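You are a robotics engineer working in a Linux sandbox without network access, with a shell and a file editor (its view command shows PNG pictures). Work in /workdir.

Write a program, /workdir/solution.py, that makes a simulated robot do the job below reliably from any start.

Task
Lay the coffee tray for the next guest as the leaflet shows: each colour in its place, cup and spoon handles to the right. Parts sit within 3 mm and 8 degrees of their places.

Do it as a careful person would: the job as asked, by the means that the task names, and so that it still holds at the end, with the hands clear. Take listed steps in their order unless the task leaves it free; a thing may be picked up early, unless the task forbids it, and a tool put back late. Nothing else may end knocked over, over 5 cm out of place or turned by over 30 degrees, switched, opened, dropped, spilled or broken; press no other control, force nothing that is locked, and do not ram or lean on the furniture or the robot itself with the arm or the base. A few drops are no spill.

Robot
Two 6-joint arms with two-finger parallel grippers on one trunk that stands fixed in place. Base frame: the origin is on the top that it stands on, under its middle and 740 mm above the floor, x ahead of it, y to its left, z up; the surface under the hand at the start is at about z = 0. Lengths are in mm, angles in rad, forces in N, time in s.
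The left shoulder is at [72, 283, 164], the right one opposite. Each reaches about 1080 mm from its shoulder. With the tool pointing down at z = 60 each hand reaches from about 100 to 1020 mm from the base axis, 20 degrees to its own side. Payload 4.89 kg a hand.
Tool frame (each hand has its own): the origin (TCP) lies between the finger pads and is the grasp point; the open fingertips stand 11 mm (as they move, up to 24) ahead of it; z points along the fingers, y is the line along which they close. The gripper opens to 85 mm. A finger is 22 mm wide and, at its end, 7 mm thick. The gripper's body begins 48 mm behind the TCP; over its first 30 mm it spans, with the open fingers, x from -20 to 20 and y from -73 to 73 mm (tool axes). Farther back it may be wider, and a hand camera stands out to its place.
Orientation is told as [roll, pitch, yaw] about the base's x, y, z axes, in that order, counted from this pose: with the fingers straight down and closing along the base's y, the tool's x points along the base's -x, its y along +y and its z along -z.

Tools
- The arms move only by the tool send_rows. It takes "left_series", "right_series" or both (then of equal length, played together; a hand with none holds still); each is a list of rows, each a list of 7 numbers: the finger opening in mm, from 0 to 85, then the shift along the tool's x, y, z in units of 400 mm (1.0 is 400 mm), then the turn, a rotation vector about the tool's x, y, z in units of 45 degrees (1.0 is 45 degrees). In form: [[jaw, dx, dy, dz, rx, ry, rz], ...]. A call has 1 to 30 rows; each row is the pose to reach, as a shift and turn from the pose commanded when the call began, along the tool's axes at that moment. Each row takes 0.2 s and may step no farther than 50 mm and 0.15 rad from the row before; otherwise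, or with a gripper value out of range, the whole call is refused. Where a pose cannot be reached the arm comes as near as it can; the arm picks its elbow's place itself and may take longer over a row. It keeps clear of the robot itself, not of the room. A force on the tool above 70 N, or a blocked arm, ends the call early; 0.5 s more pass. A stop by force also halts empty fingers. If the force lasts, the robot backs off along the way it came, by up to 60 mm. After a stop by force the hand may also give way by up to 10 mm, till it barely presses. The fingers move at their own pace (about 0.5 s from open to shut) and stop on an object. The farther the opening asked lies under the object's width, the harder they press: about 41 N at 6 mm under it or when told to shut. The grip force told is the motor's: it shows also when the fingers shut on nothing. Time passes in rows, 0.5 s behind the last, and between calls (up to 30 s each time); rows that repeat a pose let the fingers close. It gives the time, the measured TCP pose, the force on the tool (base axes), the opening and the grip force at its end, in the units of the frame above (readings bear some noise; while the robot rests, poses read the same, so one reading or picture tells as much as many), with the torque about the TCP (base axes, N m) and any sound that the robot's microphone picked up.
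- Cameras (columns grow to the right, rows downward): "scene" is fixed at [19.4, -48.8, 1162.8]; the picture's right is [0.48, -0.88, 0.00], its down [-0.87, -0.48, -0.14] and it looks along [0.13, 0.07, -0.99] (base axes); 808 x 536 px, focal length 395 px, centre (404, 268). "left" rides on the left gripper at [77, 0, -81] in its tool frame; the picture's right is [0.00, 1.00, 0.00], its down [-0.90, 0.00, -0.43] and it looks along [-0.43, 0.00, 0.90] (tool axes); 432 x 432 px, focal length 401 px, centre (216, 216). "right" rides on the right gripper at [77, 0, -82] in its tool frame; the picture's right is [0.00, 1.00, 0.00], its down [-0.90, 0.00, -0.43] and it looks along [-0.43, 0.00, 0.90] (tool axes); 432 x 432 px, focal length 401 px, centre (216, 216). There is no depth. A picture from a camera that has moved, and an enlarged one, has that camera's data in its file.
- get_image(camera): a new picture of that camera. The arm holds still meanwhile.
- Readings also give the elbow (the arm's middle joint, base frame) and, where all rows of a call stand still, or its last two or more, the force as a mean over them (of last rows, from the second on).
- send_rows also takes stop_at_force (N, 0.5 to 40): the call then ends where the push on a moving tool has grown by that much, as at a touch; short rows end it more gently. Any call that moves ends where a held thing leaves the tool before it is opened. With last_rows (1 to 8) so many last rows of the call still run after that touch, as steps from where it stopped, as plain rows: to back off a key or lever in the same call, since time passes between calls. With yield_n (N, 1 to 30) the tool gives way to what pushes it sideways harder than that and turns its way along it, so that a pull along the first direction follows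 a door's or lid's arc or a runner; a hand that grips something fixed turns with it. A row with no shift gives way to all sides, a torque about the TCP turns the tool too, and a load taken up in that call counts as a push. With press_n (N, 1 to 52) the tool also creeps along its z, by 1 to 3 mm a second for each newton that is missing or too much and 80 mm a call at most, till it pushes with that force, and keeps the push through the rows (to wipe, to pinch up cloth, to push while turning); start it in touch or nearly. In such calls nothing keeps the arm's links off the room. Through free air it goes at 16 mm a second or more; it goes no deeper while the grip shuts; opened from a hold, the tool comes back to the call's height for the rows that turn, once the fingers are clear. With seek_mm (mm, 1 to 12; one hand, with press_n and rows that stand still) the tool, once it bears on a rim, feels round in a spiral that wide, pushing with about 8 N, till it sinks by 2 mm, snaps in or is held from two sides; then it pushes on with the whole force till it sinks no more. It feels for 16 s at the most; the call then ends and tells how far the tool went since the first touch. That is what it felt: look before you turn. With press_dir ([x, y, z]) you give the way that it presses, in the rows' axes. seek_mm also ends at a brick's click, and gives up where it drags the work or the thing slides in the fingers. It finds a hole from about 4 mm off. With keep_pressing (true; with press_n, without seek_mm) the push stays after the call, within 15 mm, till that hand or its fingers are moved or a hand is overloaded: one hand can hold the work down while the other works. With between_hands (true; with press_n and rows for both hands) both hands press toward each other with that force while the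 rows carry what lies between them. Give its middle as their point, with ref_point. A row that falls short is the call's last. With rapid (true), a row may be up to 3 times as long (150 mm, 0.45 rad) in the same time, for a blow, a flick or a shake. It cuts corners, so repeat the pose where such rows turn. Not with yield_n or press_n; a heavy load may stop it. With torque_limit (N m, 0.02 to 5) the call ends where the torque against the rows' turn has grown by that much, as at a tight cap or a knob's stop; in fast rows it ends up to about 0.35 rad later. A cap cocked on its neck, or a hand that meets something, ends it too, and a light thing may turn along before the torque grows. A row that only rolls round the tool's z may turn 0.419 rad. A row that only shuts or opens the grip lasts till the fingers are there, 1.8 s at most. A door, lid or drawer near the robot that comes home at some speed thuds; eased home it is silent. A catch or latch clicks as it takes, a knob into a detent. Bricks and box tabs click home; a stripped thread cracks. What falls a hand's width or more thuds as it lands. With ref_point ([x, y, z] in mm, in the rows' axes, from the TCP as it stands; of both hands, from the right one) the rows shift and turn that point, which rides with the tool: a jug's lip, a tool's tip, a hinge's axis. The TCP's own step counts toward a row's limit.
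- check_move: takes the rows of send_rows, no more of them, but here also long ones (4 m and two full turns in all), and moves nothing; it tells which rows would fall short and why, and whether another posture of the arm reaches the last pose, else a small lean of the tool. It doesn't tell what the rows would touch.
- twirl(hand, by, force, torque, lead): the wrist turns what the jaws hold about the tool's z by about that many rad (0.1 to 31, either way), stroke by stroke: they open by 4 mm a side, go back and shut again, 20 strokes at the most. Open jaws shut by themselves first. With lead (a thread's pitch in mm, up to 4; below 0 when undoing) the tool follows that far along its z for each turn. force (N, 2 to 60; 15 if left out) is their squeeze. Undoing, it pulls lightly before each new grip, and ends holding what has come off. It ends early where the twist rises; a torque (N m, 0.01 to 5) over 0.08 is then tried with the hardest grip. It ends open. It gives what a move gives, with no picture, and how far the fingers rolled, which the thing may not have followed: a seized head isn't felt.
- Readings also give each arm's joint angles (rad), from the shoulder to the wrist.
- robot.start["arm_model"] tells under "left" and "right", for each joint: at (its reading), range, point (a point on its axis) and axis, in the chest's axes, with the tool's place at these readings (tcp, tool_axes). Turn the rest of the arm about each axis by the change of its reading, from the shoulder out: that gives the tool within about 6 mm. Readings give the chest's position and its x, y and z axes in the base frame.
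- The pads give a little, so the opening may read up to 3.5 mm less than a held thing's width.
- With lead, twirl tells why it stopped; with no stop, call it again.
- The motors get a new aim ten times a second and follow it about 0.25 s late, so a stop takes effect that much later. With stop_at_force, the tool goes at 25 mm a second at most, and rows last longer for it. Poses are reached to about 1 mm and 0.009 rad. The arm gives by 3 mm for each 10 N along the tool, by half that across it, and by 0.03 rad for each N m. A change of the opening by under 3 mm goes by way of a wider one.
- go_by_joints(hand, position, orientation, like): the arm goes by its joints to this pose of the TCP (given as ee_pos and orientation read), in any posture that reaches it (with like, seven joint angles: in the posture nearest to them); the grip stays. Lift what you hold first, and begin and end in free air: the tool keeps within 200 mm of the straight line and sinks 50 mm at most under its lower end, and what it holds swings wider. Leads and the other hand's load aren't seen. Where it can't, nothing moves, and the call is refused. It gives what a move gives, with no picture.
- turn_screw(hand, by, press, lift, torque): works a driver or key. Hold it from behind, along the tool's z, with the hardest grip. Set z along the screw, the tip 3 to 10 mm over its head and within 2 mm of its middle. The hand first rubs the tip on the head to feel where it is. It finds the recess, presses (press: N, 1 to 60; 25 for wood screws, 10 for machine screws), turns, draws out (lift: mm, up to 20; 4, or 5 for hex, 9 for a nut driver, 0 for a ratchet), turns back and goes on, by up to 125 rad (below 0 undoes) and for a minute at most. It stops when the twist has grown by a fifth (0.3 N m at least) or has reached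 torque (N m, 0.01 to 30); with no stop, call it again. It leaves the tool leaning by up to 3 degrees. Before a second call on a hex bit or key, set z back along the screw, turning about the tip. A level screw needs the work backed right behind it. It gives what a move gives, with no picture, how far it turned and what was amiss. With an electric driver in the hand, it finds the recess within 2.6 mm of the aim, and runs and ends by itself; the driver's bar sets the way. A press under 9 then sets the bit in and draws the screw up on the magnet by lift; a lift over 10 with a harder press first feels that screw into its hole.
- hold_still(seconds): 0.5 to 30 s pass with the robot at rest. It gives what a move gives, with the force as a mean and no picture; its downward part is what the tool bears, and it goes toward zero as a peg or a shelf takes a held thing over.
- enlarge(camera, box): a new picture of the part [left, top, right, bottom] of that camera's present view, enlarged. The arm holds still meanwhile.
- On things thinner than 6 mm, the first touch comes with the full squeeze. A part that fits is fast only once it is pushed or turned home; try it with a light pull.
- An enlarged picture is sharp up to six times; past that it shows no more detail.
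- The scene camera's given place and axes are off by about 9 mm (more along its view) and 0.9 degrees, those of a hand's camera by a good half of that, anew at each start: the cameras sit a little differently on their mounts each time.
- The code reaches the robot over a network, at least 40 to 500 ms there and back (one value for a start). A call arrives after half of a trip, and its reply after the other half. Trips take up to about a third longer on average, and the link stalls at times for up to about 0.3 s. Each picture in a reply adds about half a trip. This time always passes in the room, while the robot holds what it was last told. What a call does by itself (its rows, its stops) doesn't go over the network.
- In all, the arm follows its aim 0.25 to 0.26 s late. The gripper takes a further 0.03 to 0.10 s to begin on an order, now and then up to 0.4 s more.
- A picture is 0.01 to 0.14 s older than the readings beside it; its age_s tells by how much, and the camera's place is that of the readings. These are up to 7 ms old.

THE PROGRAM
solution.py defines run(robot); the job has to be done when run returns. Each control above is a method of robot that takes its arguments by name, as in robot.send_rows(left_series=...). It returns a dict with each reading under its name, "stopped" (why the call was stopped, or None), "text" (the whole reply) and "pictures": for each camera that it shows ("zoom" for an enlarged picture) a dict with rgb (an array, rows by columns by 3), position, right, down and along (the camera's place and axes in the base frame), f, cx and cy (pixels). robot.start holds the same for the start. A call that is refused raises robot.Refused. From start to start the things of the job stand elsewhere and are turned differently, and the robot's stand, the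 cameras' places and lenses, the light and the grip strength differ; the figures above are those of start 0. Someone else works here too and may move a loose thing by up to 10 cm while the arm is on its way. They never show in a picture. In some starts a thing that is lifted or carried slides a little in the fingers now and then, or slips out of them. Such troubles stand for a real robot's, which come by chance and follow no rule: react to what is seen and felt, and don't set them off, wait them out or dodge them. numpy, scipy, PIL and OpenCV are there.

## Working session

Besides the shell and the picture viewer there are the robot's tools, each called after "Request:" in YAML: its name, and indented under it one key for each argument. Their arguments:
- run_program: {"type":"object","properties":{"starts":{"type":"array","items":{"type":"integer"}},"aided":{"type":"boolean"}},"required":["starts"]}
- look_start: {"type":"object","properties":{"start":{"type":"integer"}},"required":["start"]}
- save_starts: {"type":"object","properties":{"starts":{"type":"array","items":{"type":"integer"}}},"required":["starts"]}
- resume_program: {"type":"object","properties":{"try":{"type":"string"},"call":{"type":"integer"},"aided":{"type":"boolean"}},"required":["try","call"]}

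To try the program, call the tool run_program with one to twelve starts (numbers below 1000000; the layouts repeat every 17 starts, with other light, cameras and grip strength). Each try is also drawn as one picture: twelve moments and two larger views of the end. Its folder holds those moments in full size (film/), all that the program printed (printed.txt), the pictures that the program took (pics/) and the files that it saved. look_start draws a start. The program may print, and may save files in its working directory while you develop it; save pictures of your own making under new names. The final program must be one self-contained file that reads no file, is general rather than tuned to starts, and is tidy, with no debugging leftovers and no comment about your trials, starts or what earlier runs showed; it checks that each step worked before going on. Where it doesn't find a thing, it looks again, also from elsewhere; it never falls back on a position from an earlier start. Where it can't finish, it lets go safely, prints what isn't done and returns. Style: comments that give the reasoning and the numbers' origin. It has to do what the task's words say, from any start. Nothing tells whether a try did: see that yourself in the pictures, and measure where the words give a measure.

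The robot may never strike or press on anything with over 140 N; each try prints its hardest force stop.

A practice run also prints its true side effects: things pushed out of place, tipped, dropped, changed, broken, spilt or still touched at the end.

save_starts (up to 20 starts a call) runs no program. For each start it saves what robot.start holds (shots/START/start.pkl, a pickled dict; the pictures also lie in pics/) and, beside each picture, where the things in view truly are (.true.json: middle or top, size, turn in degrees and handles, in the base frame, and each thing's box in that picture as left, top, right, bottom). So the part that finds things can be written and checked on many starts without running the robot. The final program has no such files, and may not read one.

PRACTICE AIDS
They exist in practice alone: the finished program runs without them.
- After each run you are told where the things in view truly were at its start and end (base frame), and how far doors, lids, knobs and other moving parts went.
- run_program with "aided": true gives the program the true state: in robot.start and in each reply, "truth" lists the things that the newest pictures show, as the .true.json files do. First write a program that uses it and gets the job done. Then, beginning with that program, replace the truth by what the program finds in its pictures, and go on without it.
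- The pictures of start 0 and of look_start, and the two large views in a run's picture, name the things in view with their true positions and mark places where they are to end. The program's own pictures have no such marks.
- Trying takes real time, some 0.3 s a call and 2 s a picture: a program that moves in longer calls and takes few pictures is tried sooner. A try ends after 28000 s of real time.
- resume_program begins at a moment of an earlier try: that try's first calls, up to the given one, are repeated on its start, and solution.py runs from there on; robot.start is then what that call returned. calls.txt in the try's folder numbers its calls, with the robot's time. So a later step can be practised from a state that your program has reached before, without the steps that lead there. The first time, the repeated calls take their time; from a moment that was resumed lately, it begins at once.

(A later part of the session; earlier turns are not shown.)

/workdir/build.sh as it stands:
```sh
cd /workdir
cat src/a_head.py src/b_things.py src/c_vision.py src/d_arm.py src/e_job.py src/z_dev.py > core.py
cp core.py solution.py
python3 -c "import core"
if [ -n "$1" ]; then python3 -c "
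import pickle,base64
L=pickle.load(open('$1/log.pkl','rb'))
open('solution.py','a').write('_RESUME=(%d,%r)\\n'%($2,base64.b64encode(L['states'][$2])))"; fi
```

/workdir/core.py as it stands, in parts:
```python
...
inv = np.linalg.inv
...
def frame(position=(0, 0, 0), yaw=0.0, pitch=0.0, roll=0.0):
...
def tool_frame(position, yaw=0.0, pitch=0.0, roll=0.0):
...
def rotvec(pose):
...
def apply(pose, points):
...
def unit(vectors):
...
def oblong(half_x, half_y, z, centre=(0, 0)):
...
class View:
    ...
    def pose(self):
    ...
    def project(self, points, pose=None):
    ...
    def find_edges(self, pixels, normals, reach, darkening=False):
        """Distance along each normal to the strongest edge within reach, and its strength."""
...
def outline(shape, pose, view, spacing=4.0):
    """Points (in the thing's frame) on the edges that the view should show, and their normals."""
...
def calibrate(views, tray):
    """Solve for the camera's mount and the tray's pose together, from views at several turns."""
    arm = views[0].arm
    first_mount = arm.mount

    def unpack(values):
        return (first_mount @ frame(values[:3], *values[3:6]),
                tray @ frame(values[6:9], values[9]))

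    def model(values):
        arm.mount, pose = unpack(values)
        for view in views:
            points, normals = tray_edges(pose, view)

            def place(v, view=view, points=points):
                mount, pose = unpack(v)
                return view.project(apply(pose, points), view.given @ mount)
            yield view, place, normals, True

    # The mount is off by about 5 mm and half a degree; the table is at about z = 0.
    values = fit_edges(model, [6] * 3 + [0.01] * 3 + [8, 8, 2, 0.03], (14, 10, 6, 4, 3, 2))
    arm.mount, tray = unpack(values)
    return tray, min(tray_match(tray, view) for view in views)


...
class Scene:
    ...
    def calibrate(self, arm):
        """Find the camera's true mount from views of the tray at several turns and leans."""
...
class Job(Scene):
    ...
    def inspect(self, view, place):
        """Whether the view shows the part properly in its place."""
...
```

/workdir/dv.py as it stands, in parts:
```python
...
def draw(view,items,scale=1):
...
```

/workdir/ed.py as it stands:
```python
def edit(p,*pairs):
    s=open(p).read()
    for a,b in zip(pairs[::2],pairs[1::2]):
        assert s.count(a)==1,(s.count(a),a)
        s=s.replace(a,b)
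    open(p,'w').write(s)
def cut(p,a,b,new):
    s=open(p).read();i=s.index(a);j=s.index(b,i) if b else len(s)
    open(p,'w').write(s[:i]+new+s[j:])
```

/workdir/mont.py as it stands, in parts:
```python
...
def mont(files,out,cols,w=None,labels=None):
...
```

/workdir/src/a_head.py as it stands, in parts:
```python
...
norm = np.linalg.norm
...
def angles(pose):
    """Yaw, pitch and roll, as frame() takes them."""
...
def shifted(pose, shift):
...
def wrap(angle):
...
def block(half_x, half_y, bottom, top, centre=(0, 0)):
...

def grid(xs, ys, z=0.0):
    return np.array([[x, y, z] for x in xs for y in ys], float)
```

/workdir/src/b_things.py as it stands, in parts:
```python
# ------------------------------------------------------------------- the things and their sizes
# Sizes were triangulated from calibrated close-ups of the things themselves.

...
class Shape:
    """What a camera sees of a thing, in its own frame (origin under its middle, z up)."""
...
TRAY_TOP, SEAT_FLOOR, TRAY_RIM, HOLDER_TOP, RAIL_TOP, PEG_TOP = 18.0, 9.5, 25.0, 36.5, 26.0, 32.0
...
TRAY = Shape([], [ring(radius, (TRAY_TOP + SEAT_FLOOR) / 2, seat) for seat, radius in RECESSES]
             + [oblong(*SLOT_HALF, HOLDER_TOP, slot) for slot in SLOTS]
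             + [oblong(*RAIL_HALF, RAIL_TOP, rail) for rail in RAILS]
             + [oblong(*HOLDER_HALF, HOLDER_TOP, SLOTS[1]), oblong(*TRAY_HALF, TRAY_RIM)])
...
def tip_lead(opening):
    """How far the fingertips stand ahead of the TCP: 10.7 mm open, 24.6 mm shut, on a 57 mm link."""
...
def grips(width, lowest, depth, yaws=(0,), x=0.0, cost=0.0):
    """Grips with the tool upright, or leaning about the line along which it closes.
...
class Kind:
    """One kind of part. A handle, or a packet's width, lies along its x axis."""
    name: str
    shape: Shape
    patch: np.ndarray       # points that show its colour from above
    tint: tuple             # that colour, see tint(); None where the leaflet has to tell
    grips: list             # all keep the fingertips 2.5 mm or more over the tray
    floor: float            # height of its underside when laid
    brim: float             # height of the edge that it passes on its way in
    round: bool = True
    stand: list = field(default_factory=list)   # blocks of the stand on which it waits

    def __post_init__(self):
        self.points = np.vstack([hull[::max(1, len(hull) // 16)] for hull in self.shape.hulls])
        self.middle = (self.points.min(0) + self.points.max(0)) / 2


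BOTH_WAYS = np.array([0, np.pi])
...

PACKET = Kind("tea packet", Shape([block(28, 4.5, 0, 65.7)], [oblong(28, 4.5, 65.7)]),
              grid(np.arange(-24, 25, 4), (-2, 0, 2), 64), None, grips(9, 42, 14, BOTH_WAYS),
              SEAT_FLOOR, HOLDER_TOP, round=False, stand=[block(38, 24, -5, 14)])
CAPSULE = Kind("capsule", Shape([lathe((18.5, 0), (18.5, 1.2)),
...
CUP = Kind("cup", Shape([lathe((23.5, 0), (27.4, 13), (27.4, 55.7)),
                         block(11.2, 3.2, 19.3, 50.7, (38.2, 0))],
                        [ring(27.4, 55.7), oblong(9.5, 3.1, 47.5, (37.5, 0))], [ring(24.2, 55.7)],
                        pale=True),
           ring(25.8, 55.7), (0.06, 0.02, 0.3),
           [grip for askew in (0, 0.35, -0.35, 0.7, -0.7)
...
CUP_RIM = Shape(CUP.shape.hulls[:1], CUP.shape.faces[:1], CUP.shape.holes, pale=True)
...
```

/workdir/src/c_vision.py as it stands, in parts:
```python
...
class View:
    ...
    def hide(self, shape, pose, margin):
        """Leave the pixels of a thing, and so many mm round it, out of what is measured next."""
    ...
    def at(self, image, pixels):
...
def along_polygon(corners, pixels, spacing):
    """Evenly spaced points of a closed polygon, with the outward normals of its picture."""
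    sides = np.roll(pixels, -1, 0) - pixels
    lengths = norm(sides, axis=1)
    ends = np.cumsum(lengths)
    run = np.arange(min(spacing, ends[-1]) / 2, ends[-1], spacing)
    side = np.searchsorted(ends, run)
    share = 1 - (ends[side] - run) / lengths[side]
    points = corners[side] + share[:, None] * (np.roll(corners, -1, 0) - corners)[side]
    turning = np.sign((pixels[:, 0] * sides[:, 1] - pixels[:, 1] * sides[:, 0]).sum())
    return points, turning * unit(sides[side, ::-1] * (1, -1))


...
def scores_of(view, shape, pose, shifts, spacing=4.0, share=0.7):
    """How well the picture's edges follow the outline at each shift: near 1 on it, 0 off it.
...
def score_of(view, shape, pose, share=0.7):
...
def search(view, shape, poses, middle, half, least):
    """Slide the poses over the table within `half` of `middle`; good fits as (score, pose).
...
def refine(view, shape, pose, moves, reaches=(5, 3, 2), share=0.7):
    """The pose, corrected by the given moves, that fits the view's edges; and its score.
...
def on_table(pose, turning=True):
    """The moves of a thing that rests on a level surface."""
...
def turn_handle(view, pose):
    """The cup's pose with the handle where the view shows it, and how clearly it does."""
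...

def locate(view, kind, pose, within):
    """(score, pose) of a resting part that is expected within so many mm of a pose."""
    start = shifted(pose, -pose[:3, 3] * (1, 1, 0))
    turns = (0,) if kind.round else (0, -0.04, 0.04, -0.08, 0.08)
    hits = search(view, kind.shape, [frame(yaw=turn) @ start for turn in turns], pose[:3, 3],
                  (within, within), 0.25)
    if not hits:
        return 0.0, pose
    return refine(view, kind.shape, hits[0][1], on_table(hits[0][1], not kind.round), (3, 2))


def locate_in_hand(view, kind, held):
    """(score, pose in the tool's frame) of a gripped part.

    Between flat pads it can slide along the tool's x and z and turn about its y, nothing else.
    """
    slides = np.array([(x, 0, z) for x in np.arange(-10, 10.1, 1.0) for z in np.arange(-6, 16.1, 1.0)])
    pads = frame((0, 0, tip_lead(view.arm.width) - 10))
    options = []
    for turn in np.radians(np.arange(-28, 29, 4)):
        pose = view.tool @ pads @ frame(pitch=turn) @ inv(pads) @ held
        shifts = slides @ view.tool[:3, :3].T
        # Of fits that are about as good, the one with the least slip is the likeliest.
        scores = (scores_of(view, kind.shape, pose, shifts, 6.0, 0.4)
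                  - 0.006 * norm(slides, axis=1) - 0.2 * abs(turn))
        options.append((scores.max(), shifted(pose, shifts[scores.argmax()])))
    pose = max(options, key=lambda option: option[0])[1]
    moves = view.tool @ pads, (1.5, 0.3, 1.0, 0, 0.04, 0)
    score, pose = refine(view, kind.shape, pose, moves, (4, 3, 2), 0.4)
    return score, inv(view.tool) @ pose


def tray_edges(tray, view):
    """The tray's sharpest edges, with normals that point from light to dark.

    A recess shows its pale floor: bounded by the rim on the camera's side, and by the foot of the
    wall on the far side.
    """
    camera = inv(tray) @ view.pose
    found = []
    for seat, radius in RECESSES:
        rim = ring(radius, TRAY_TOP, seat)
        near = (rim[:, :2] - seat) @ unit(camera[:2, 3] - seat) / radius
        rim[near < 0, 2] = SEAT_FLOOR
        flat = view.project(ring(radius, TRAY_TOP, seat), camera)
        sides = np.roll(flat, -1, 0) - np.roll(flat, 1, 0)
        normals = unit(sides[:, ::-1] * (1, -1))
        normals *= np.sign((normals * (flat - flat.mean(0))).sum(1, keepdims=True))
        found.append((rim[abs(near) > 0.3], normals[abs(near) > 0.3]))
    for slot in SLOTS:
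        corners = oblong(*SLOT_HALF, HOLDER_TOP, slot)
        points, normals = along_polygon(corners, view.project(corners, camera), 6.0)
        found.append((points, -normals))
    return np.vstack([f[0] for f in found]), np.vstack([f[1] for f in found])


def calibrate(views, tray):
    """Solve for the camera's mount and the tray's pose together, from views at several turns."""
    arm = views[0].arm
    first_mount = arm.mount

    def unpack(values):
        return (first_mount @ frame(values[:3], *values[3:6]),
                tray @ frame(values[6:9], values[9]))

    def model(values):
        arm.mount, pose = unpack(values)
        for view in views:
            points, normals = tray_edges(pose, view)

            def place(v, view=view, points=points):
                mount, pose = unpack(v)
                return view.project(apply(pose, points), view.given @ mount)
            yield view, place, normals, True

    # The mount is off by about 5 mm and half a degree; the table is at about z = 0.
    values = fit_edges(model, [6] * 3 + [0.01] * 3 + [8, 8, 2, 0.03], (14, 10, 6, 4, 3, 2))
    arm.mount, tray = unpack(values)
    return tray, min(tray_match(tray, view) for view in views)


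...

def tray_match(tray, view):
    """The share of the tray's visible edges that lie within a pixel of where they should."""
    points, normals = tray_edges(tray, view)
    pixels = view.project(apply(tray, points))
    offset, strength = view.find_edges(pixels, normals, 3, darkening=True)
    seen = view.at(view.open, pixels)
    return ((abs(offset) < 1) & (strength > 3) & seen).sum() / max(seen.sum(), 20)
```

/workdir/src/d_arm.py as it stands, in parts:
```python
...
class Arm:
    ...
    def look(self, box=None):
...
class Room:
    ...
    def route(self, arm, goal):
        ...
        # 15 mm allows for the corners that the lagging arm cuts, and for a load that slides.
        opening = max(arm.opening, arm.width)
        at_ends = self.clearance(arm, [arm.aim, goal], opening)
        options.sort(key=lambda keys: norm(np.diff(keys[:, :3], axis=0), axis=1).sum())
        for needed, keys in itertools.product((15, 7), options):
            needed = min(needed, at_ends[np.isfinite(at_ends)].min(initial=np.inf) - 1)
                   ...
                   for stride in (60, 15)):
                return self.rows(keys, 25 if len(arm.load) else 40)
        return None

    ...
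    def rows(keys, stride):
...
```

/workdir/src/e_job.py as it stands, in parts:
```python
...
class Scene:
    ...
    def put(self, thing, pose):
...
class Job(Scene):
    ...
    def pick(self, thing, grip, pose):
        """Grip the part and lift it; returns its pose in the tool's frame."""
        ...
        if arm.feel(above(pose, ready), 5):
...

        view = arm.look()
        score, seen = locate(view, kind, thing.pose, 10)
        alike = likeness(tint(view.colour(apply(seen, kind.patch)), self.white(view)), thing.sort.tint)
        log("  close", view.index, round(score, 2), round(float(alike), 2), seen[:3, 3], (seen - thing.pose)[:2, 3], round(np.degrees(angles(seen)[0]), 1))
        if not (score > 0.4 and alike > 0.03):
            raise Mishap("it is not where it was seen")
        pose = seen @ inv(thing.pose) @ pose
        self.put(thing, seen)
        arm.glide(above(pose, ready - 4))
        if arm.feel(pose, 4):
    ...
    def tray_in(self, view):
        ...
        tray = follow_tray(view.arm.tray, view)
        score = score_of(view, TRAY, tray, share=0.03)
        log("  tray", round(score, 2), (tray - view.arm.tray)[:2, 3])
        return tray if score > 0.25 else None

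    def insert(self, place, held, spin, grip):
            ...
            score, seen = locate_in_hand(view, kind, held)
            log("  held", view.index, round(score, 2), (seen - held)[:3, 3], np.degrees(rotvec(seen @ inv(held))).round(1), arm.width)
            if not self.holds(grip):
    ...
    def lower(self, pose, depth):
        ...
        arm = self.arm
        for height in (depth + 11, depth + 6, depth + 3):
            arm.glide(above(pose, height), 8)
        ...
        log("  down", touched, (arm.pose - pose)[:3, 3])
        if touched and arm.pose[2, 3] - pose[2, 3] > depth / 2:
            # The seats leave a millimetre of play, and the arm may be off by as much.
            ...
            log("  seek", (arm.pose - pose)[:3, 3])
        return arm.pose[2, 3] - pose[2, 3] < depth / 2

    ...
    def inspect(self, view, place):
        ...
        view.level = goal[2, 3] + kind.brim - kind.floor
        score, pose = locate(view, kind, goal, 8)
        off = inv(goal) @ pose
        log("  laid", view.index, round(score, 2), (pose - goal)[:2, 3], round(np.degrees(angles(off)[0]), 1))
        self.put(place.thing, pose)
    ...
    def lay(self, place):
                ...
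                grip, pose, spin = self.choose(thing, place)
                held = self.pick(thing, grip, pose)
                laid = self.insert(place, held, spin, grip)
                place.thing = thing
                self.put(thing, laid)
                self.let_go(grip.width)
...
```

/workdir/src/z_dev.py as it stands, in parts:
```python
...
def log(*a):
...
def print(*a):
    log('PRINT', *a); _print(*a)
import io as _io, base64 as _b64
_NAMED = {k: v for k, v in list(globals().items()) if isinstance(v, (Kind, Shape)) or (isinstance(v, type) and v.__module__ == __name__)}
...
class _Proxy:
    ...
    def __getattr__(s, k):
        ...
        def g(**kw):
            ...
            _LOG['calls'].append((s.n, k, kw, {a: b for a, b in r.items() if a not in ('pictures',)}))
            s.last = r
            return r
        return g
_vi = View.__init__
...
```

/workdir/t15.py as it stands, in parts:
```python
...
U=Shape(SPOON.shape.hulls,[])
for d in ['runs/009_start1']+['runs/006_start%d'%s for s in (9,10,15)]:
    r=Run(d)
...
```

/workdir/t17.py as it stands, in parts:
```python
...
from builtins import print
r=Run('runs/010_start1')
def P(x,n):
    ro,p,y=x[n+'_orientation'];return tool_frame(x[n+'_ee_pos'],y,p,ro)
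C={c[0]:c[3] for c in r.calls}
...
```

View /workdir/v/m.png

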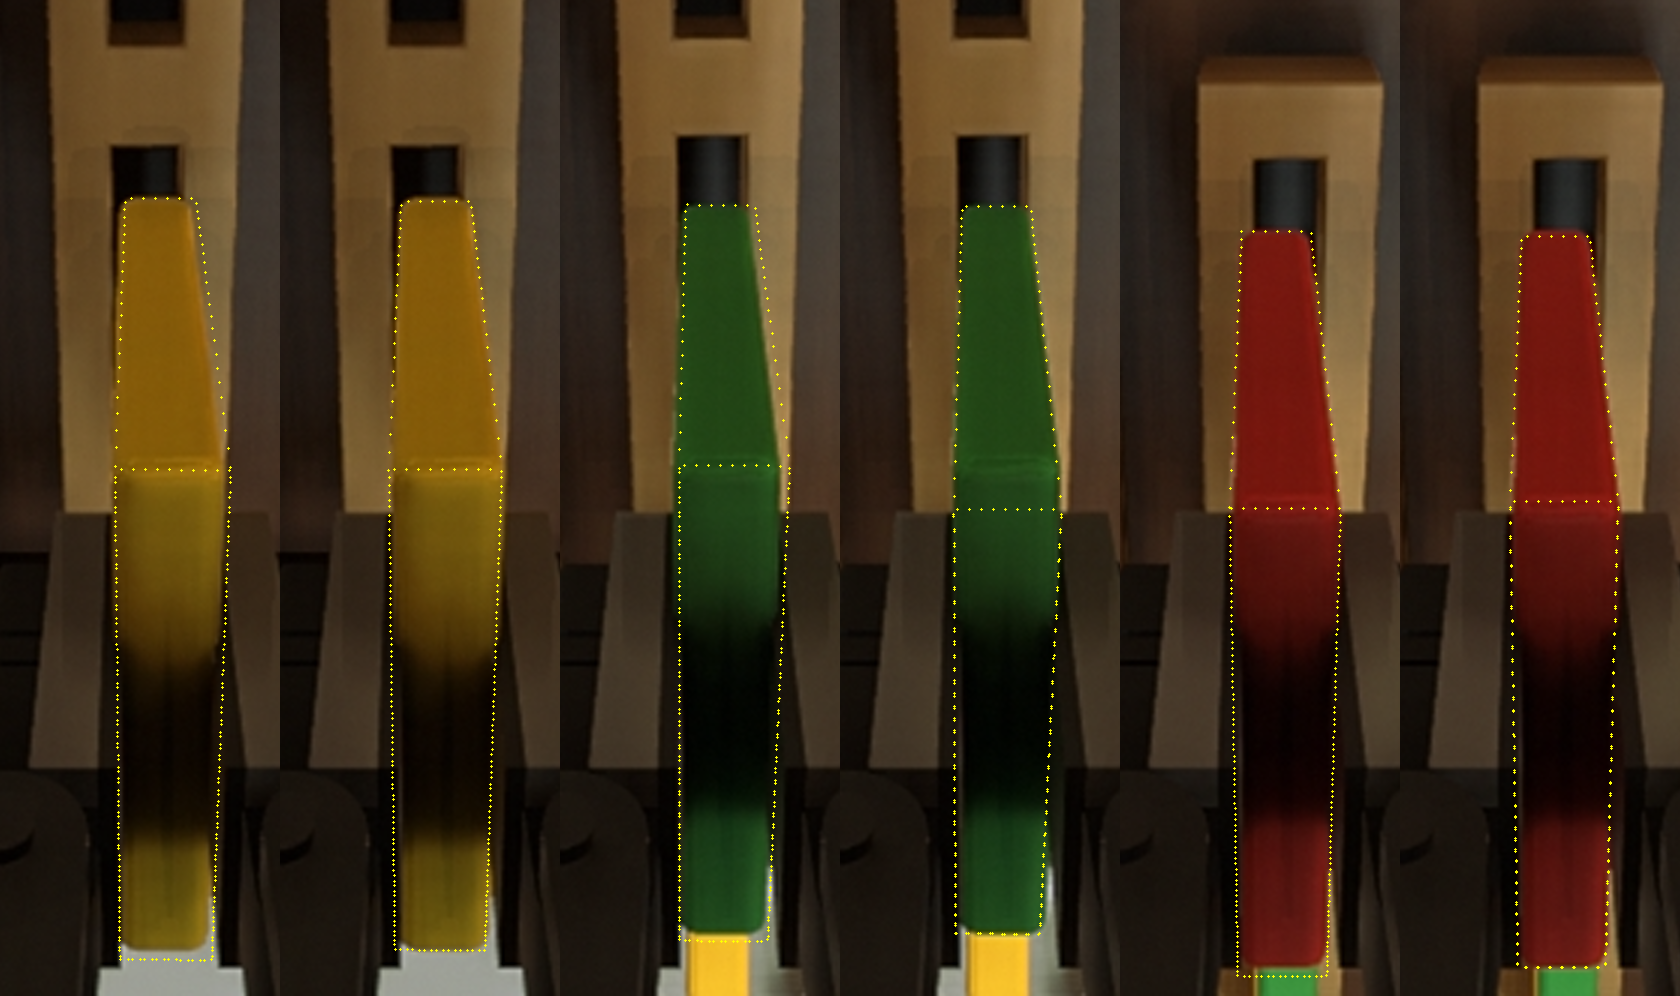

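```bash
cd /workdir && cat > t18.py <<'E'
from t9 import *
from builtins import print
r=Run('runs/010_start1')
# recalibrate with the table's height held at 0
import inspect
src=inspect.getsource(core.calibrate).replace('[8, 8, 2, 0.03]','[8, 8, ZS, 0.03]')
for d in ('runs/009_start1','runs/010_start1'):
  q=Run(d)
  for ZS in (2,0.01):
    exec(src)
    for n in('right','left'):
        vs=[q.V(i) for i in q.idx('calibrate',n)];q.arms[n].mount=np.eye(4)
        t,m=calibrate(vs,frame((306,-8,0)));a=q.arms[n];print(d,ZS,n,t[:3,3],a.mount[:3,3],rotvec(a.mount)*1e3,round(m,2),'tcp seen at',apply(a.lens@inv(a.mount)@inv(a.lens),(0,0,25)))
E
python3 t18.py
```

```text
runs/009_start1 2 right [306.66  -9.68   0.38] [-3.08 -1.36  1.36] [-1.47 -3.97  2.85] 0.89 tcp seen at [-0.48  3.66 23.29]
runs/009_start1 2 left [306.52  -9.25   0.25] [-0.75 -2.17  4.8 ] [ 7.23  6.63 -6.62] 0.83 tcp seen at [-0.62 -0.25 19.18]
runs/009_start1 0.01 right [306.64  -9.69   0.  ] [-3.08 -1.51  1.71] [-1.43 -3.97  2.94] 0.89 tcp seen at [-0.46  3.66 22.9 ]
runs/009_start1 0.01 left [306.51  -9.25   0.  ] [-0.76 -2.28  5.04] [ 7.22  6.65 -6.67] 0.83 tcp seen at [-0.61 -0.24 18.91]
runs/010_start1 2 right [306.67  -9.54   0.84] [-2.42 -0.96  1.08] [-1.48 -5.72  0.96] 0.89 tcp seen at [-0.23  3.17 23.71]
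runs/010_start1 2 left [306.48  -9.21  -0.05] [-0.8  -2.    4.91] [ 8.05  6.92 -7.22] 0.83 tcp seen at [-0.5  -0.24 19.1 ]
runs/010_start1 0.01 right [306.64  -9.57   0.  ] [-2.44 -1.31  1.88] [-1.47 -5.64  1.17] 0.88 tcp seen at [-0.22  3.18 22.84]
runs/010_start1 0.01 left [306.48  -9.21  -0.  ] [-0.8  -1.97  4.85] [ 8.05  6.92 -7.19] 0.83 tcp seen at [-0.5  -0.24 19.15]
```

```bash
cd /workdir && cat > t19.py <<'E'
from t9 import *
from builtins import print
r=Run('runs/010_start1');r.arms['right'].mount=frame((-2.9,-1.5,1.75),2.5e-3,-4.4e-3,-1.45e-3)
def P(x,n):
    ro,p,y=x[n+'_orientation'];return tool_frame(x[n+'_ee_pos'],y,p,ro)
C={c[0]:c[3] for c in r.calls}
def edge(V,pose,pt,along):
    a=V.project(apply(pose,np.array([pt,np.add(pt,(0,1,0))])));d=unit(a[1]-a[0]);n=np.array([[d[1],-d[0]]]*5)
    px=a[0]+np.outer(np.arange(-4,5,2),d);o,s=V.find_edges(px,n,5)
    mm=((V.project(apply(pose,np.add(pt,along)))-a[0])@n[0])
    return round(float(np.median(o)/mm),2),round(float(np.median(s)),1)
for i,call,x in ((30,59,328),(33,76,373),(36,93,283)):
    V=r.V(i);held=inv(P(C[call],'right'))@frame((x,-340,5),-np.pi/2);held[1,3]=0;pose=V.tool@held
    print(i,'cam',apply(inv(pose),V.pose[:3,3]),'near bottom',edge(V,pose,(28,0,0),(1,0,0)),'near top',edge(V,pose,(28,0,66),(1,0,0)),'far top',edge(V,pose,(-28,0,66),(1,0,0)))
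    V=r.V(i-1);pose=frame((x,-340,5),-np.pi/2)
    print('   rack','near slot',edge(V,pose,(29.2,0,14),(1,0,0)),'near top',edge(V,pose,(28,0,66),(1,0,0)),'far top',edge(V,pose,(-28,0,66),(1,0,0)))
V=r.V(32);pose=frame((328,-340,0),-np.pi/2)
im=draw(V,[(Shape([],[oblong(29.2,5.3,z),oblong(38,67.5,z)]),pose,'') for z in (19,)],3)
im2=draw(r.V(35),[(Shape([],[oblong(29.2,5.3,z),oblong(38,67.5,z)]),pose,'') for z in (19,)],3)
mont([im[200:1100,400:],im2[200:1100,:896]],'v/m.png',2)
E
python3 t19.py
```

```text
30 cam [ 77.33   3.01 145.18] near bottom (0.7, 46.1) near top (1.03, 12.8) far top (-0.93, 0.4)
   rack near slot (0.95, 30.3) near top (0.68, 8.3) far top (2.74, 20.8)
33 cam [ 78.92   3.91 149.14] near bottom (0.41, 10.8) near top (0.89, 6.6) far top (0.38, 1.1)
   rack near slot (0.74, 46.8) near top (0.76, 6.4) far top (2.27, 33.2)
36 cam [ 81.96   2.23 147.55] near bottom (0.78, 23.3) near top (-0.58, 5.9) far top (-0.23, 1.3)
   rack near slot (0.82, 48.3) near top (-0.11, 4.8) far top (2.59, 57.3)
```

View /workdir/v/m.png

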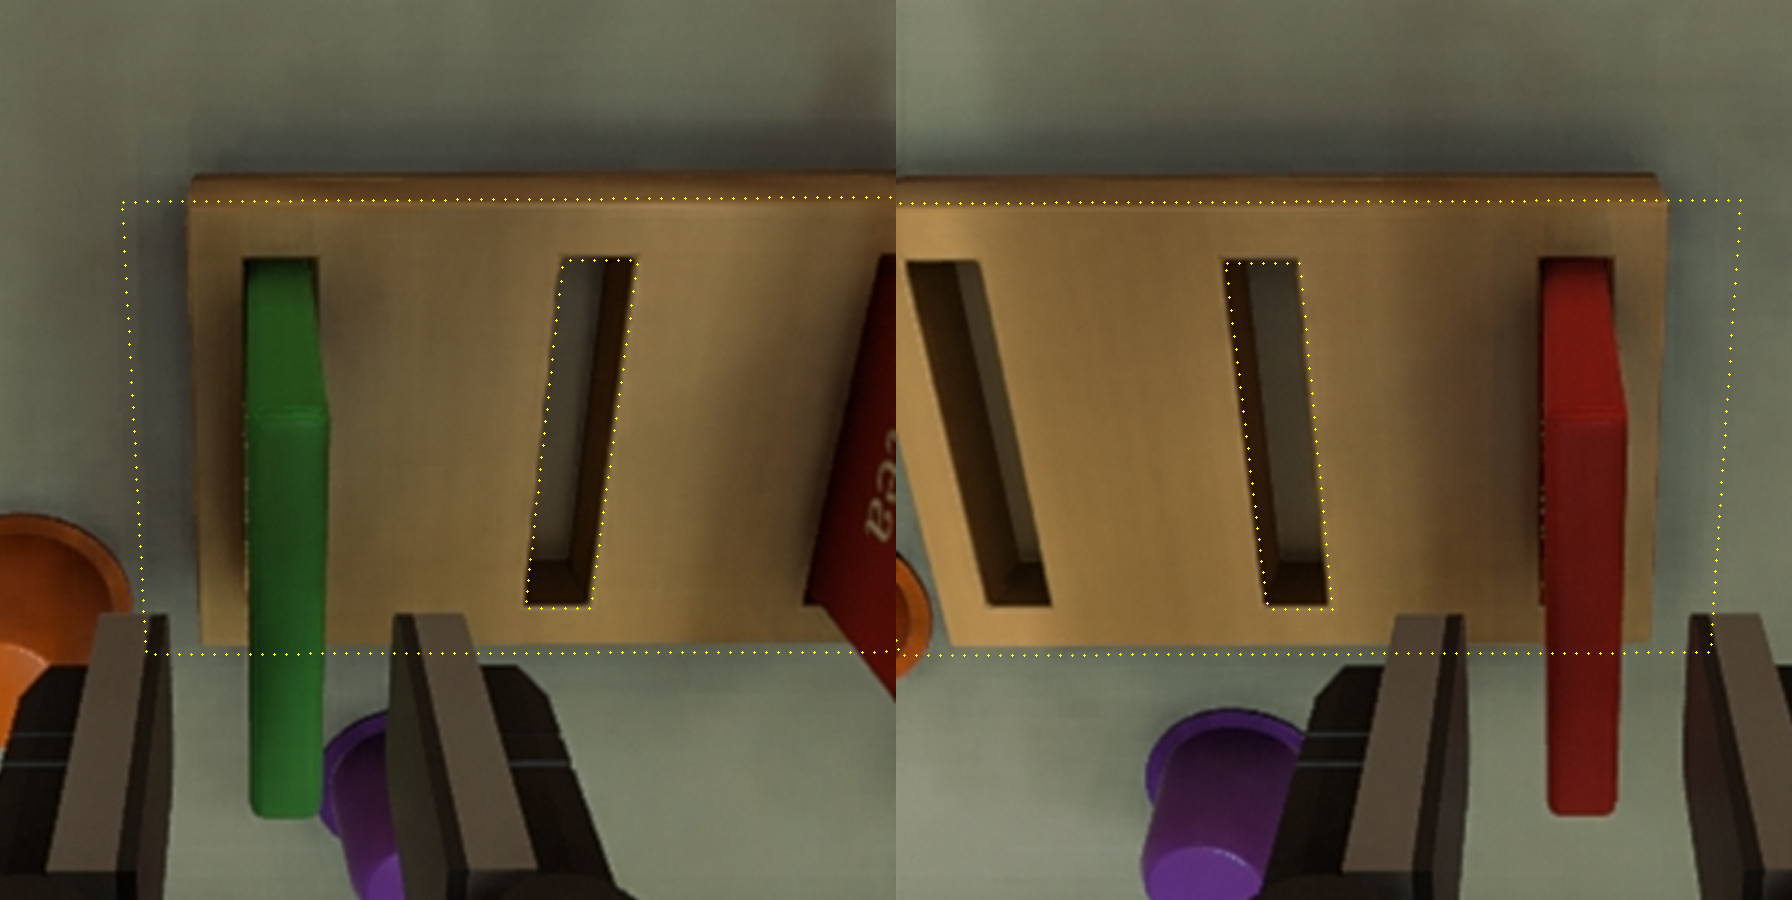

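```bash
cd /workdir && python3 - <<'E'
from ed import *
edit('src/a_head.py','''def grid(''','''def rounded(half_x, half_y, top, radius):
    """A block whose edges are rounded."""
    corners = block(half_x - radius, half_y - radius, radius, top - radius)
    ways = unit(np.array(list(itertools.product((0, 1), repeat=3))[1:], float))
    return np.vstack([corner + radius * ways * np.sign(corner - (0, 0, top / 2)) for corner in corners])


def grid(''')
edit('src/b_things.py',
'''Shape([block(28, 4.5, 0, 65.7)], [oblong(28, 4.5, 65.7)]),''','''Shape([rounded(28, 4.5, 65.8, 2)], [oblong(27.4, 4.5, 65.2)]),''',
'''              SEAT_FLOOR, HOLDER_TOP, round=False, stand=[block(38, 24, -5, 14)])''','''              19.0, HOLDER_TOP, round=False, stand=[block(38, 24, -5, 14)], sunk=14.0)''',
'''grips(9, 42, 14, BOTH_WAYS)''','''grips(9, 44, 14, BOTH_WAYS)''',
'''the stand on which it waits
''','''the stand on which it waits
    sunk: float = 0.0       # how much of it that stand hides
''')
edit('src/c_vision.py',
'''    run = np.arange(min(''','''    spacing = max(spacing, ends[-1] / 500)
    run = np.arange(min(''',
'''[8, 8, 2, 0.03]''','''[8, 8, 0.2, 0.03]''',
'''the table is at about z = 0.''','''the table is the base frame's z = 0.''')
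cut('src/c_vision.py','def locate(view','def tray_edges','''def locate(view, kind, pose, within):
    """(score, pose) of a resting part that is expected within so many mm of a pose."""
    start = shifted(pose, -pose[:3, 3] * (1, 1, 0))
    turns = (0,) if kind.round or kind is CUP else (0, -0.04, 0.04, -0.08, 0.08)
    hits = search(view, CUP_RIM if kind is CUP else kind.shape,
                  [frame(yaw=turn) @ start for turn in turns], pose[:3, 3], (within, within), 0.25)
    if not hits:
        return 0.0, pose
    pose = turn_handle(view, hits[0][1])[0] if kind is CUP else hits[0][1]
    return refine(view, kind.shape, pose, on_table(pose, not kind.round), (3, 2))


def locate_in_hand(view, kind, held):
    """(score, pose in the tool's frame) of a gripped part.

    Between flat pads it can slide along the tool's x and z and turn about its y, nothing else.
    """
    pads = view.tool @ frame((0, 0, tip_lead(view.arm.width) - 10))
    firm = refine(view, kind.shape, view.tool @ held, (pads, (0.6, 0.4, 0.2, 0, 0.003, 0)), (5, 3, 2), 0.4)
    slides = np.array([(x, 0, z) for x in np.arange(-10, 10.1, 0.7) for z in np.arange(-6, 16.1, 0.7)])
    shifts = slides @ pads[:3, :3].T
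    options = []
    for turn in np.radians(np.arange(-30, 31, 3)):
        pose = pads @ frame(pitch=turn) @ inv(pads) @ firm[1]
        # Of fits that are about as good, the one with the least slip is the likeliest.
        scores = (scores_of(view, kind.shape, pose, shifts, 6.0, 0.4)
                  - 0.004 * norm(slides, axis=1) - 0.25 * abs(turn))
        options.append((scores.max(), shifted(pose, shifts[scores.argmax()])))
    slid = refine(view, kind.shape, max(options, key=lambda option: option[0])[1],
                  (pads, (0.7, 0.3, 0.7, 0, 0.02, 0)), (3, 2), 0.4)
    log("     in hand", round(firm[0], 2), (inv(view.tool) @ firm[1] - held)[:3, 3], round(slid[0], 2), (inv(view.tool) @ slid[1] - held)[:3, 3], np.degrees(rotvec(inv(view.tool) @ slid[1] @ inv(held))).round(1))
    score, pose = slid if slid[0] > firm[0] + 0.06 else firm
    return score, inv(view.tool) @ pose


''')
cut('src/c_vision.py','def tray_match',None,'''def tray_match(tray, view):
    """The share of the tray's visible edges that lie within 0.8 mm of where they should."""
    points, normals = tray_edges(tray, view)
    points = apply(tray, points)
    pixels = view.project(points)
    offset, strength = view.find_edges(pixels, normals, 4, darkening=True)
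    seen = view.at(view.open, pixels)
    close = abs(offset) < 0.8 * view.f / norm(points - view.pose[:3, 3], axis=1)
    log("     edges", seen.sum())
    return (close & (strength > 3) & seen).sum() / max(seen.sum(), 10)
''')
edit('src/d_arm.py','''                return self.rows(keys, 25 if len(arm.load) else 40)''',
'''                # The added row lets the arm settle before a picture is taken.
                return self.rows(keys, 30 if len(arm.load) else 40) + [goal]''')
edit('src/e_job.py','''        view = arm.look()
        score, seen = locate(view, kind, thing.pose, 10)''','''        view = arm.look()
        view.level = thing.pose[2, 3] + kind.sunk - 0.1
        score, seen = locate(view, kind, thing.pose, 10)''',
'''round(np.degrees(angles(seen)[0]), 1))
''','''round(np.degrees(angles(seen)[0]), 1), err(kind, seen))
''',
'''        pose = seen @ inv(thing.pose) @ pose
        self.put(thing, seen)
''','''        move = seen @ inv(thing.pose)
        self.put(thing, seen)
        if abs(angles(move)[0]) > 0.15:
            return None
        pose = move @ pose
''',
'''        score = score_of(view, TRAY, tray, share=0.03)''','''        score = tray_match(tray, view)''',
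'''score > 0.25 else None''','''score > 0.3 else None''',
'''np.degrees(rotvec(seen @ inv(held))).round(1), arm.width)''','''np.degrees(rotvec(seen @ inv(held))).round(1), arm.width, err(kind, view.tool @ seen))''',
'''(depth + 11, depth + 6, depth + 3)''','''(depth + 8, depth + 3)''',
'''        if touched and arm.pose[2, 3] - pose[2, 3] > depth / 2:''','''        if touched and arm.pose[2, 3] - pose[2, 3] > 0.4 * depth:''',
'''        return arm.pose[2, 3] - pose[2, 3] < depth / 2''','''        return arm.pose[2, 3] - pose[2, 3] < 0.4 * depth''',
'''round(np.degrees(angles(off)[0]), 1))''','''round(np.degrees(angles(off)[0]), 1), err(kind, pose))''',
'''        score, pose = locate(view, kind, goal, 8)''','''        for other in self.places:
            if other.thing and other is not place and other.sort.kind is kind:
                view.hide(kind.shape, other.thing.pose, -1)
        score, pose = locate(view, kind, goal, 8)''' if 0 else '''        score, pose = locate(view, kind, goal, 8)''',
'''                held = self.pick(thing, grip, pose)
''','''                held = self.pick(thing, grip, pose)
                if held is None:
                    continue
''')
edit('src/z_dev.py','import io as _io','''_NAMES = {'tea packet': 'tea packet', 'capsule': 'coffee capsule', 'milk pot': 'milk pot', 'sugar pot': 'sugar pot', 'lid': 'sugar pot lid', 'cup': 'espresso cup', 'spoon': 'espresso spoon'}
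_truth = [None]
def err(kind, pose):
    mid = apply(pose, kind.middle)
    c = [t for t in _truth[0] or [] if t['name'] == _NAMES[kind.name]]
    if not c: return ''
    t = min(c, key=lambda t: norm(mid - t['centre']))
    return 'TRUE-est %s yaw %s tilt %s' % ((t['centre'] - mid).round(1), '' if kind.round else round(float(np.degrees(wrap(np.radians(t['yaw']) - angles(pose)[0]))), 1), t.get('tilt'))
import io as _io''',"            s.last = r\n","            s.last = r\n            if r.get('pictures'): _truth[0] = r.get('truth')\n")
E
sh build.sh runs/010_start1 53
```

```text
(no output)
```

Request:
resume_program:
  try: "010_start1"
  call: 53
  aided: true

```text
start 1: the program ran to its end; ended at 544 s after 110 calls; force stops 0; side effects: none; picture: runs/011_start1/film.png
truly, at the start (base frame, mm): tea packet middle [328.0, -340.0, 38.0], turned -90.0 degrees; tea packet middle [373.0, -340.0, 38.0], turned -90.0 degrees; tea packet middle [283.0, -340.0, 38.0], turned -90.0 degrees; coffee capsule middle [347.0, -257.0, 15.0], turned -38.0 degrees; coffee capsule middle [465.0, -417.0, 15.0], turned 7.0 degrees; coffee capsule middle [219.0, -371.0, 15.0], turned -98.0 degrees; milk pot middle [209.0, -257.0, 14.0], turned -86.0 degrees; sugar pot middle [279.0, 373.0, 22.0], turned 167.0 degrees; sugar pot lid middle [12.0, 144.0, 14.0], turned 40.0 degrees; espresso cup middle [343.0, 260.0, 28.0], turned 77.0 degrees; espresso cup middle [473.0, 261.0, 28.0], turned -30.0 degrees; leaflet middle [573.0, -24.0, 133.0], turned -88.0 degrees; coffee tray middle [306.0, -10.0, 19.0], turned -90.0 degrees
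truly, at the end (base frame, mm): tea packet middle [373.0, -340.0, 38.0], turned -90.0 degrees; tea packet middle [283.0, -340.0, 38.0], turned -90.0 degrees; coffee capsule middle [347.0, -257.0, 15.0], turned -38.0 degrees; coffee capsule middle [465.0, -417.0, 15.0], turned 7.0 degrees; coffee capsule middle [417.0, -299.0, 15.0], turned -156.0 degrees; coffee capsule middle [219.0, -371.0, 15.0], turned -98.0 degrees; milk pot middle [209.0, -257.0, 14.0], turned -86.0 degrees; milk pot middle [76.0, -213.0, 14.0], turned -177.0 degrees; sugar pot middle [279.0, 373.0, 22.0], turned 167.0 degrees; sugar pot lid middle [12.0, 144.0, 14.0], turned 40.0 degrees; espresso cup middle [343.0, 260.0, 28.0], turned 77.0 degrees; espresso cup middle [473.0, 261.0, 28.0], turned -30.0 degrees; opal tube middle [348.0, 725.0, 45.0], turned -90.0 degrees; lamp shade middle [388.0, 575.0, 54.0], turned -90.0 degrees; light bulb middle [228.0, 725.0, 36.0], turned -90.0 degrees; leaflet middle [587.0, 850.0, 133.0], turned -90.0 degrees
^^^^^^^^^^^^^^^^
  File "solution.py", line 1241, in survey
    target, view = self.look_over(arm, cells[untried], far)
                   ~~~~~~~~~~~~~~^^^^^^^^^^^^^^^^^^^^^^^^^^
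  File "solution.py", line 1255, in look_over
    return target, self.look_from(arm, poses, target[None])
                   ~~~~~~~~~~~~~~^^^^^^^^^^^^^^^^^^^^^^^^^^
  File "solution.py", line 1012, in look_from
    arm.follow(rows)
    ~~~~~~~~~~^^^^^^
  File "solution.py", line 804, in follow
    raise Mishap("the %s hand fell short of its goal" % self.name)
<run_path>.Mishap: the right hand fell short of its goal

real 459 cpu 132 views 37
```

```bash
cd /workdir && cut -c1-260 runs/011_start1/dev.txt | head -70; head -60 runs/011_start1/calls.txt | tail -12
```

```text
   0.0 == tea packet 1
   0.0    checkpoint 53
   0.0 plan right 1.3 (array([90., -0.,  0.]), array([90., -0.,  0.]))
 136.2   close 0 0.78 0.54 [ 328.03 -340.89    5.82] [0.31 0.51] -89.9 TRUE-est [-0.   0.9 -0.7] yaw -0.1 tilt 0
 141.9   grip 9.0 [ 0.31 -0.27  1.02]
 148.3      in hand 0.71 [-0.11 -0.04  0.11] 0.77 [0.59 0.   1.66] [ 0.   6.1 -0. ]
 148.3   held 1 0.77 [0.59 0.   1.66] [ 0.   6.1 -0. ] 9.0 TRUE-est [-0.2 -2.3  0.6] yaw -0.1 tilt 0
 148.3      edges 144
 148.3   tray 0.95 [-0.33  0.01]
 151.9   over [ 0.15  0.35 19.9 ] [ 0.06  0.14 20.26]
 154.3   down True [ 0.35 -0.25 10.8 ]
 171.7    call 66 SAYS ['the right tool went since the first touch: [2.7, -0.7, -0.8]']
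 171.7   seek [ 3.15 -0.85 10.  ]
 174.4      in hand 0.82 [ 0.21 -0.49 -0.01] 0.78 [ 0.2  -0.48 -0.88] [-0.  -2.9 -0. ]
 174.4   held 2 0.82 [ 0.21 -0.49 -0.01] [-0.  0. -0.] 9.0 TRUE-est [ 0.  -2.2  0.5] yaw -0.0 tilt 5
 174.4      edges 157
 174.4   tray 0.8 [ 2.3  -1.14]
 177.8   over [ 0.91 -0.32 19.79] [ 0.32 -0.11 20.25]
 180.2   down True [ 0.71 -0.12 10.59]
 197.4    call 73 SAYS ['the right tool went since the first touch: [0.9, -1.6, -0.6]']
 197.4   seek [ 1.81 -1.72  9.69]
 200.1      in hand 0.79 [ 0.45 -0.07  0.03] 0.78 [ 1.35 -0.07 -0.58] [-0.   0.3 -0. ]
 200.1   held 3 0.79 [ 0.45 -0.07  0.03] [-0.  0. -0.] 9.0 TRUE-est [-0.7 -1.7  0.6] yaw -0.1 tilt 4
 200.1      edges 159
 200.1   tray 0.33 [ 2.07 -0.01]
 203.6   over [ 0.85 -0.29 23.82] [ 0.85 -0.29 23.82]
 204.8   down True [ 0.85  0.01 23.92]
 222.7    call 80 send_rows STOPPED stopped in row 3 (right hand): it sank and bears again, or is held from two sides; the commanded pose is now the measured one
 222.7    call 80 SAYS ['the right tool went since the first touch: [1.0, -5.1, -14.3]']
 222.7   seek [ 1.75 -5.19  9.62]
 225.4      in hand 0.79 [-0.13 -0.14 -0.07] 0.81 [ 0.57 -0.12 -0.65] [0.  0.1 0. ]
 225.4   held 4 0.79 [-0.13 -0.14 -0.07] [ 0. -0.  0.] 9.0 TRUE-est [-0.5 -1.8  0.9] yaw 0.2 tilt 5
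 225.4      edges 151
 225.4   tray 0.32 [2.43 0.05]
 228.7   over [ 0.23 -0.44 23.6 ] [ 0.23 -0.44 23.6 ]
 229.9   down True [ 0.53 -0.64 23.7 ]
 241.5    call 87 send_rows STOPPED stopped in row 3 (right hand): it sank and bears again, or is held from two sides; the commanded pose is now the measured one
 241.5    call 87 SAYS ['the right tool went since the first touch: [3.0, -3.7, -14.0]']
 241.5   seek [ 3.33 -4.34  9.4 ]
 242.9 MISHAP it would not go into its seat
 306.1    seen 11 lid 0.65 [308.44 395.07]
 543.5    call 163 SAYS ["right hand out of reach, approached as far as the arm can: row 4 (row 4: the arm would meet the robot's body; short by 28.0 mm and 0.035 rad)"]
 543.5 Traceback (most recent call last):
  File "solution.py", line 1550, in run
    p.n = _RESUME[0]; finish(_restore(p, _b64.b64decode(_RESUME[1])))
                      ~~~~~~^^^^^^^^^^^^^^^^^^^^^^^^^^^^^^^^^^^^^^^^^
  File "solution.py", line 1479, in finish
    job.lay(place)
    ~~~~~~~^^^^^^^
  File "solution.py", line 1443, in lay
    thing = self.find(place.sort, near)
  File "solution.py", line 1268, in find
    self.survey(480 if attempt == 1 else 360)
    ~~~~~~~~~~~^^^^^^^^^^^^^^^^^^^^^^^^^^^^^^
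  File "solution.py", line 1241, in survey
    target, view = self.look_over(arm, cells[untried], far)
                   ~~~~~~~~~~~~~~^^^^^^^^^^^^^^^^^^^^^^^^^^
  File "solution.py", line 1255, in look_over
    return target, self.look_from(arm, poses, target[None])
                   ~~~~~~~~~~~~~~^^^^^^^^^^^^^^^^^^^^^^^^^^
  File "solution.py", line 1012, in look_from
    arm.follow(rows)
    ~~~~~~~~~~^^^^^^
  File "solution.py", line 804, in follow
    raise Mishap("the %s hand fell short of its goal" % self.name)
<run_path>.Mishap: the right hand fell short of its goal

49 125.0 s get_image
50 129.6 s enlarge
51 129.8 s enlarge
52 130.3 s enlarge
53 130.7 s enlarge
54 134.8 s send_rows
55 136.2 s send_rows
56 136.4 s get_image
57 138.5 s send_rows
58 140.6 s send_rows
59 141.9 s send_rows
60 143.7 s send_rows
```

```bash
cd /workdir && cat > t20.py <<'E'
from t9 import *
from builtins import print
def P(x,n):
    ro,p,y=x[n+'_orientation'];return tool_frame(x[n+'_ee_pos'],y,p,ro)
def sharp(V,shape,pose,dbg=False):
    pts,n=outline(shape,pose,V);px=V.project(apply(pose,pts));o,s=V.find_edges(px,n,3)
    ok=V.at(V.open,px);w=((n@n.T)**16).sum(1)**-.5*ok
    if dbg: return pts,o,s,ok
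    return (w*np.exp(-(o/.7)**2/2)*(s>2+2*V.grain)).sum()/w.sum()
ims=[]
for d,cases in (('010',((30,59,328),(33,76,373),(36,93,283))),('011',((1,59,328),))):
  r=Run('runs/%s_start1'%d);C={c[0]:c[3] for c in r.calls}
  for i,call,x in cases:
    V=r.V(i);held=inv(P(C[call],'right'))@frame((x,-340.4,5),-np.pi/2);held[1,3]=-.5
    pads=V.tool@frame((0,0,14));out=[]
    for t in (-9,-6,-3,0,3,6,9):
        p0=pads@frame(pitch=np.radians(t))@inv(pads)@V.tool@held
        sl=np.array([(x,0,z) for x in np.arange(-10,10.1,.5) for z in np.arange(-8,8.1,.5)])@pads[:3,:3].T
        p0=shifted(p0,sl[scores_of(V,PACKET.shape,p0,sl,6,.4).argmax()])
        s,p=refine(V,PACKET.shape,p0,(pads,(2,.5,2,0.01,.1,0.01)),(4,3,3,2,2),.4);h=inv(V.tool)@p
        print(d,i,t,'score %.2f sharp %.2f'%(s,sharp(V,PACKET.shape,p)),(h-held)[:3,3],np.degrees(rotvec(h@inv(held))))
    s,p=refine(V,PACKET.shape,V.tool@held,(pads,(1,.5,.01,0.01,.001,0.01)),(4,3,2),.4)
    pts,o,st,ok=sharp(V,PACKET.shape,p,True)
    for name,m in (('end+',(pts[:,1]>3.5)&(pts[:,0]>25)&(pts[:,2]<63)),('end-',(pts[:,1]<-3.5)&(pts[:,0]>25)&(pts[:,2]<63))):
        k=np.argsort(pts[m,2]);print('   ',name,o[m][k][::2].round(1))
E
python3 t20.py
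```

```text
010 30 -9 score 0.63 sharp 0.61 [ 0.64 -0.23 -3.54] [ 0.41 -5.94  0.11]
010 30 -6 score 0.62 sharp 0.61 [ 0.56 -0.24 -3.45] [ 0.41 -5.92  0.14]
010 30 -3 score 0.75 sharp 0.73 [ 0.79 -0.15 -0.7 ] [ 0.12  0.26 -0.1 ]
010 30 0 score 0.76 sharp 0.75 [ 0.74 -0.15 -0.65] [ 0.12  0.27 -0.1 ]
010 30 3 score 0.73 sharp 0.75 [ 1.15 -0.18  0.04] [ 0.35  3.12 -0.13]
010 30 6 score 0.77 sharp 0.75 [ 1.47 -0.18  0.38] [ 0.35  5.16 -0.13]
010 30 9 score 0.75 sharp 0.69 [ 2.29 -0.16  0.57] [ 0.21  9.02 -0.12]
    end+ [ 1.2 -0.1 -0.1 -0.3 -0.5 -0.3 -0.4 -0.6  0.6 -0.5  0.3 -0.8]
    end- [ 0.1 -0.9 -1.  -0.1 -0.4 -0.4 -0.4 -0.5  0.1 -0.2 -0.3  1.9]
010 33 -9 score 0.59 sharp 0.58 [-2.85  0.12  0.91] [-0.05 -1.97 -0.12]
010 33 -6 score 0.65 sharp 0.75 [ 0.57 -0.34 -0.84] [ 0.38  0.18 -0.17]
010 33 -3 score 0.63 sharp 0.65 [ 0.52 -0.37 -1.04] [ 0.44 -0.33 -0.17]
010 33 0 score 0.65 sharp 0.75 [ 0.62 -0.37 -0.87] [ 0.39  0.2  -0.13]
010 33 3 score 0.72 sharp 0.77 [ 0.89 -0.32 -0.08] [ 0.47  2.82 -0.08]
010 33 6 score 0.73 sharp 0.79 [ 1.08 -0.32  0.18] [ 0.53  4.02 -0.06]
010 33 9 score 0.74 sharp 0.77 [ 1.31 -0.32  0.38] [ 0.57  5.33 -0.05]
    end+ [ 1.8  0.8  1.   0.8 -0.5 -0.7 -0.3 -0.2 -0.6 -0.7 -0.2]
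    end- [ 0.6 -0.2 -0.   0.2 -0.  -0.1 -0.1 -0.2 -0.3 -0.2 -0.3]
010 36 -9 score 0.58 sharp 0.59 [ 0.65  0.37 -3.  ] [-0.4  -5.06 -0.16]
010 36 -6 score 0.57 sharp 0.57 [ 0.6   0.39 -2.93] [-0.41 -5.   -0.18]
010 36 -3 score 0.78 sharp 0.81 [ 0.85  0.35 -0.6 ] [0.08 0.66 0.19]
010 36 0 score 0.76 sharp 0.78 [ 0.67  0.37 -0.79] [-0.01 -0.23  0.14]
010 36 3 score 0.73 sharp 0.80 [ 1.31  0.28 -0.01] [0.31 3.43 0.23]
010 36 6 score 0.78 sharp 0.82 [1.51 0.27 0.25] [0.36 4.95 0.24]
010 36 9 score 0.76 sharp 0.77 [2.31 0.33 0.39] [0.27 8.44 0.14]
    end+ [ 0.5  0.1  0.   0.  -0.3 -0.4 -0.4 -0.3 -0.5 -1.  -1.  -0.6]
    end- [ 0.8 -0.2  0.  -0.8 -0.6  0.9 -0.  -0.1 -0.1 -0.1 -0.1  0.1]Traceback (most recent call last):
  File "/workdir/t20.py", line 12, in <module>
    r=Run('runs/%s_start1'%d);C={c[0]:c[3] for c in r.calls}
  File "/workdir/dv.py", line 11, in __init__
    s.arms={n:Arm(r,n) for n in('left','right')};s.views=s.L['views'];s.calls=s.L['calls']
              ~~~^^^^^
  File "/workdir/core.py", line 709, in __init__
    self.lens = inv(self.pose) @ camera_frame(robot.start["pictures"][name])
                                              ~~~~~~~~~~~~~~~~~~~~~~~^^^^^^
KeyError: 'left'
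```

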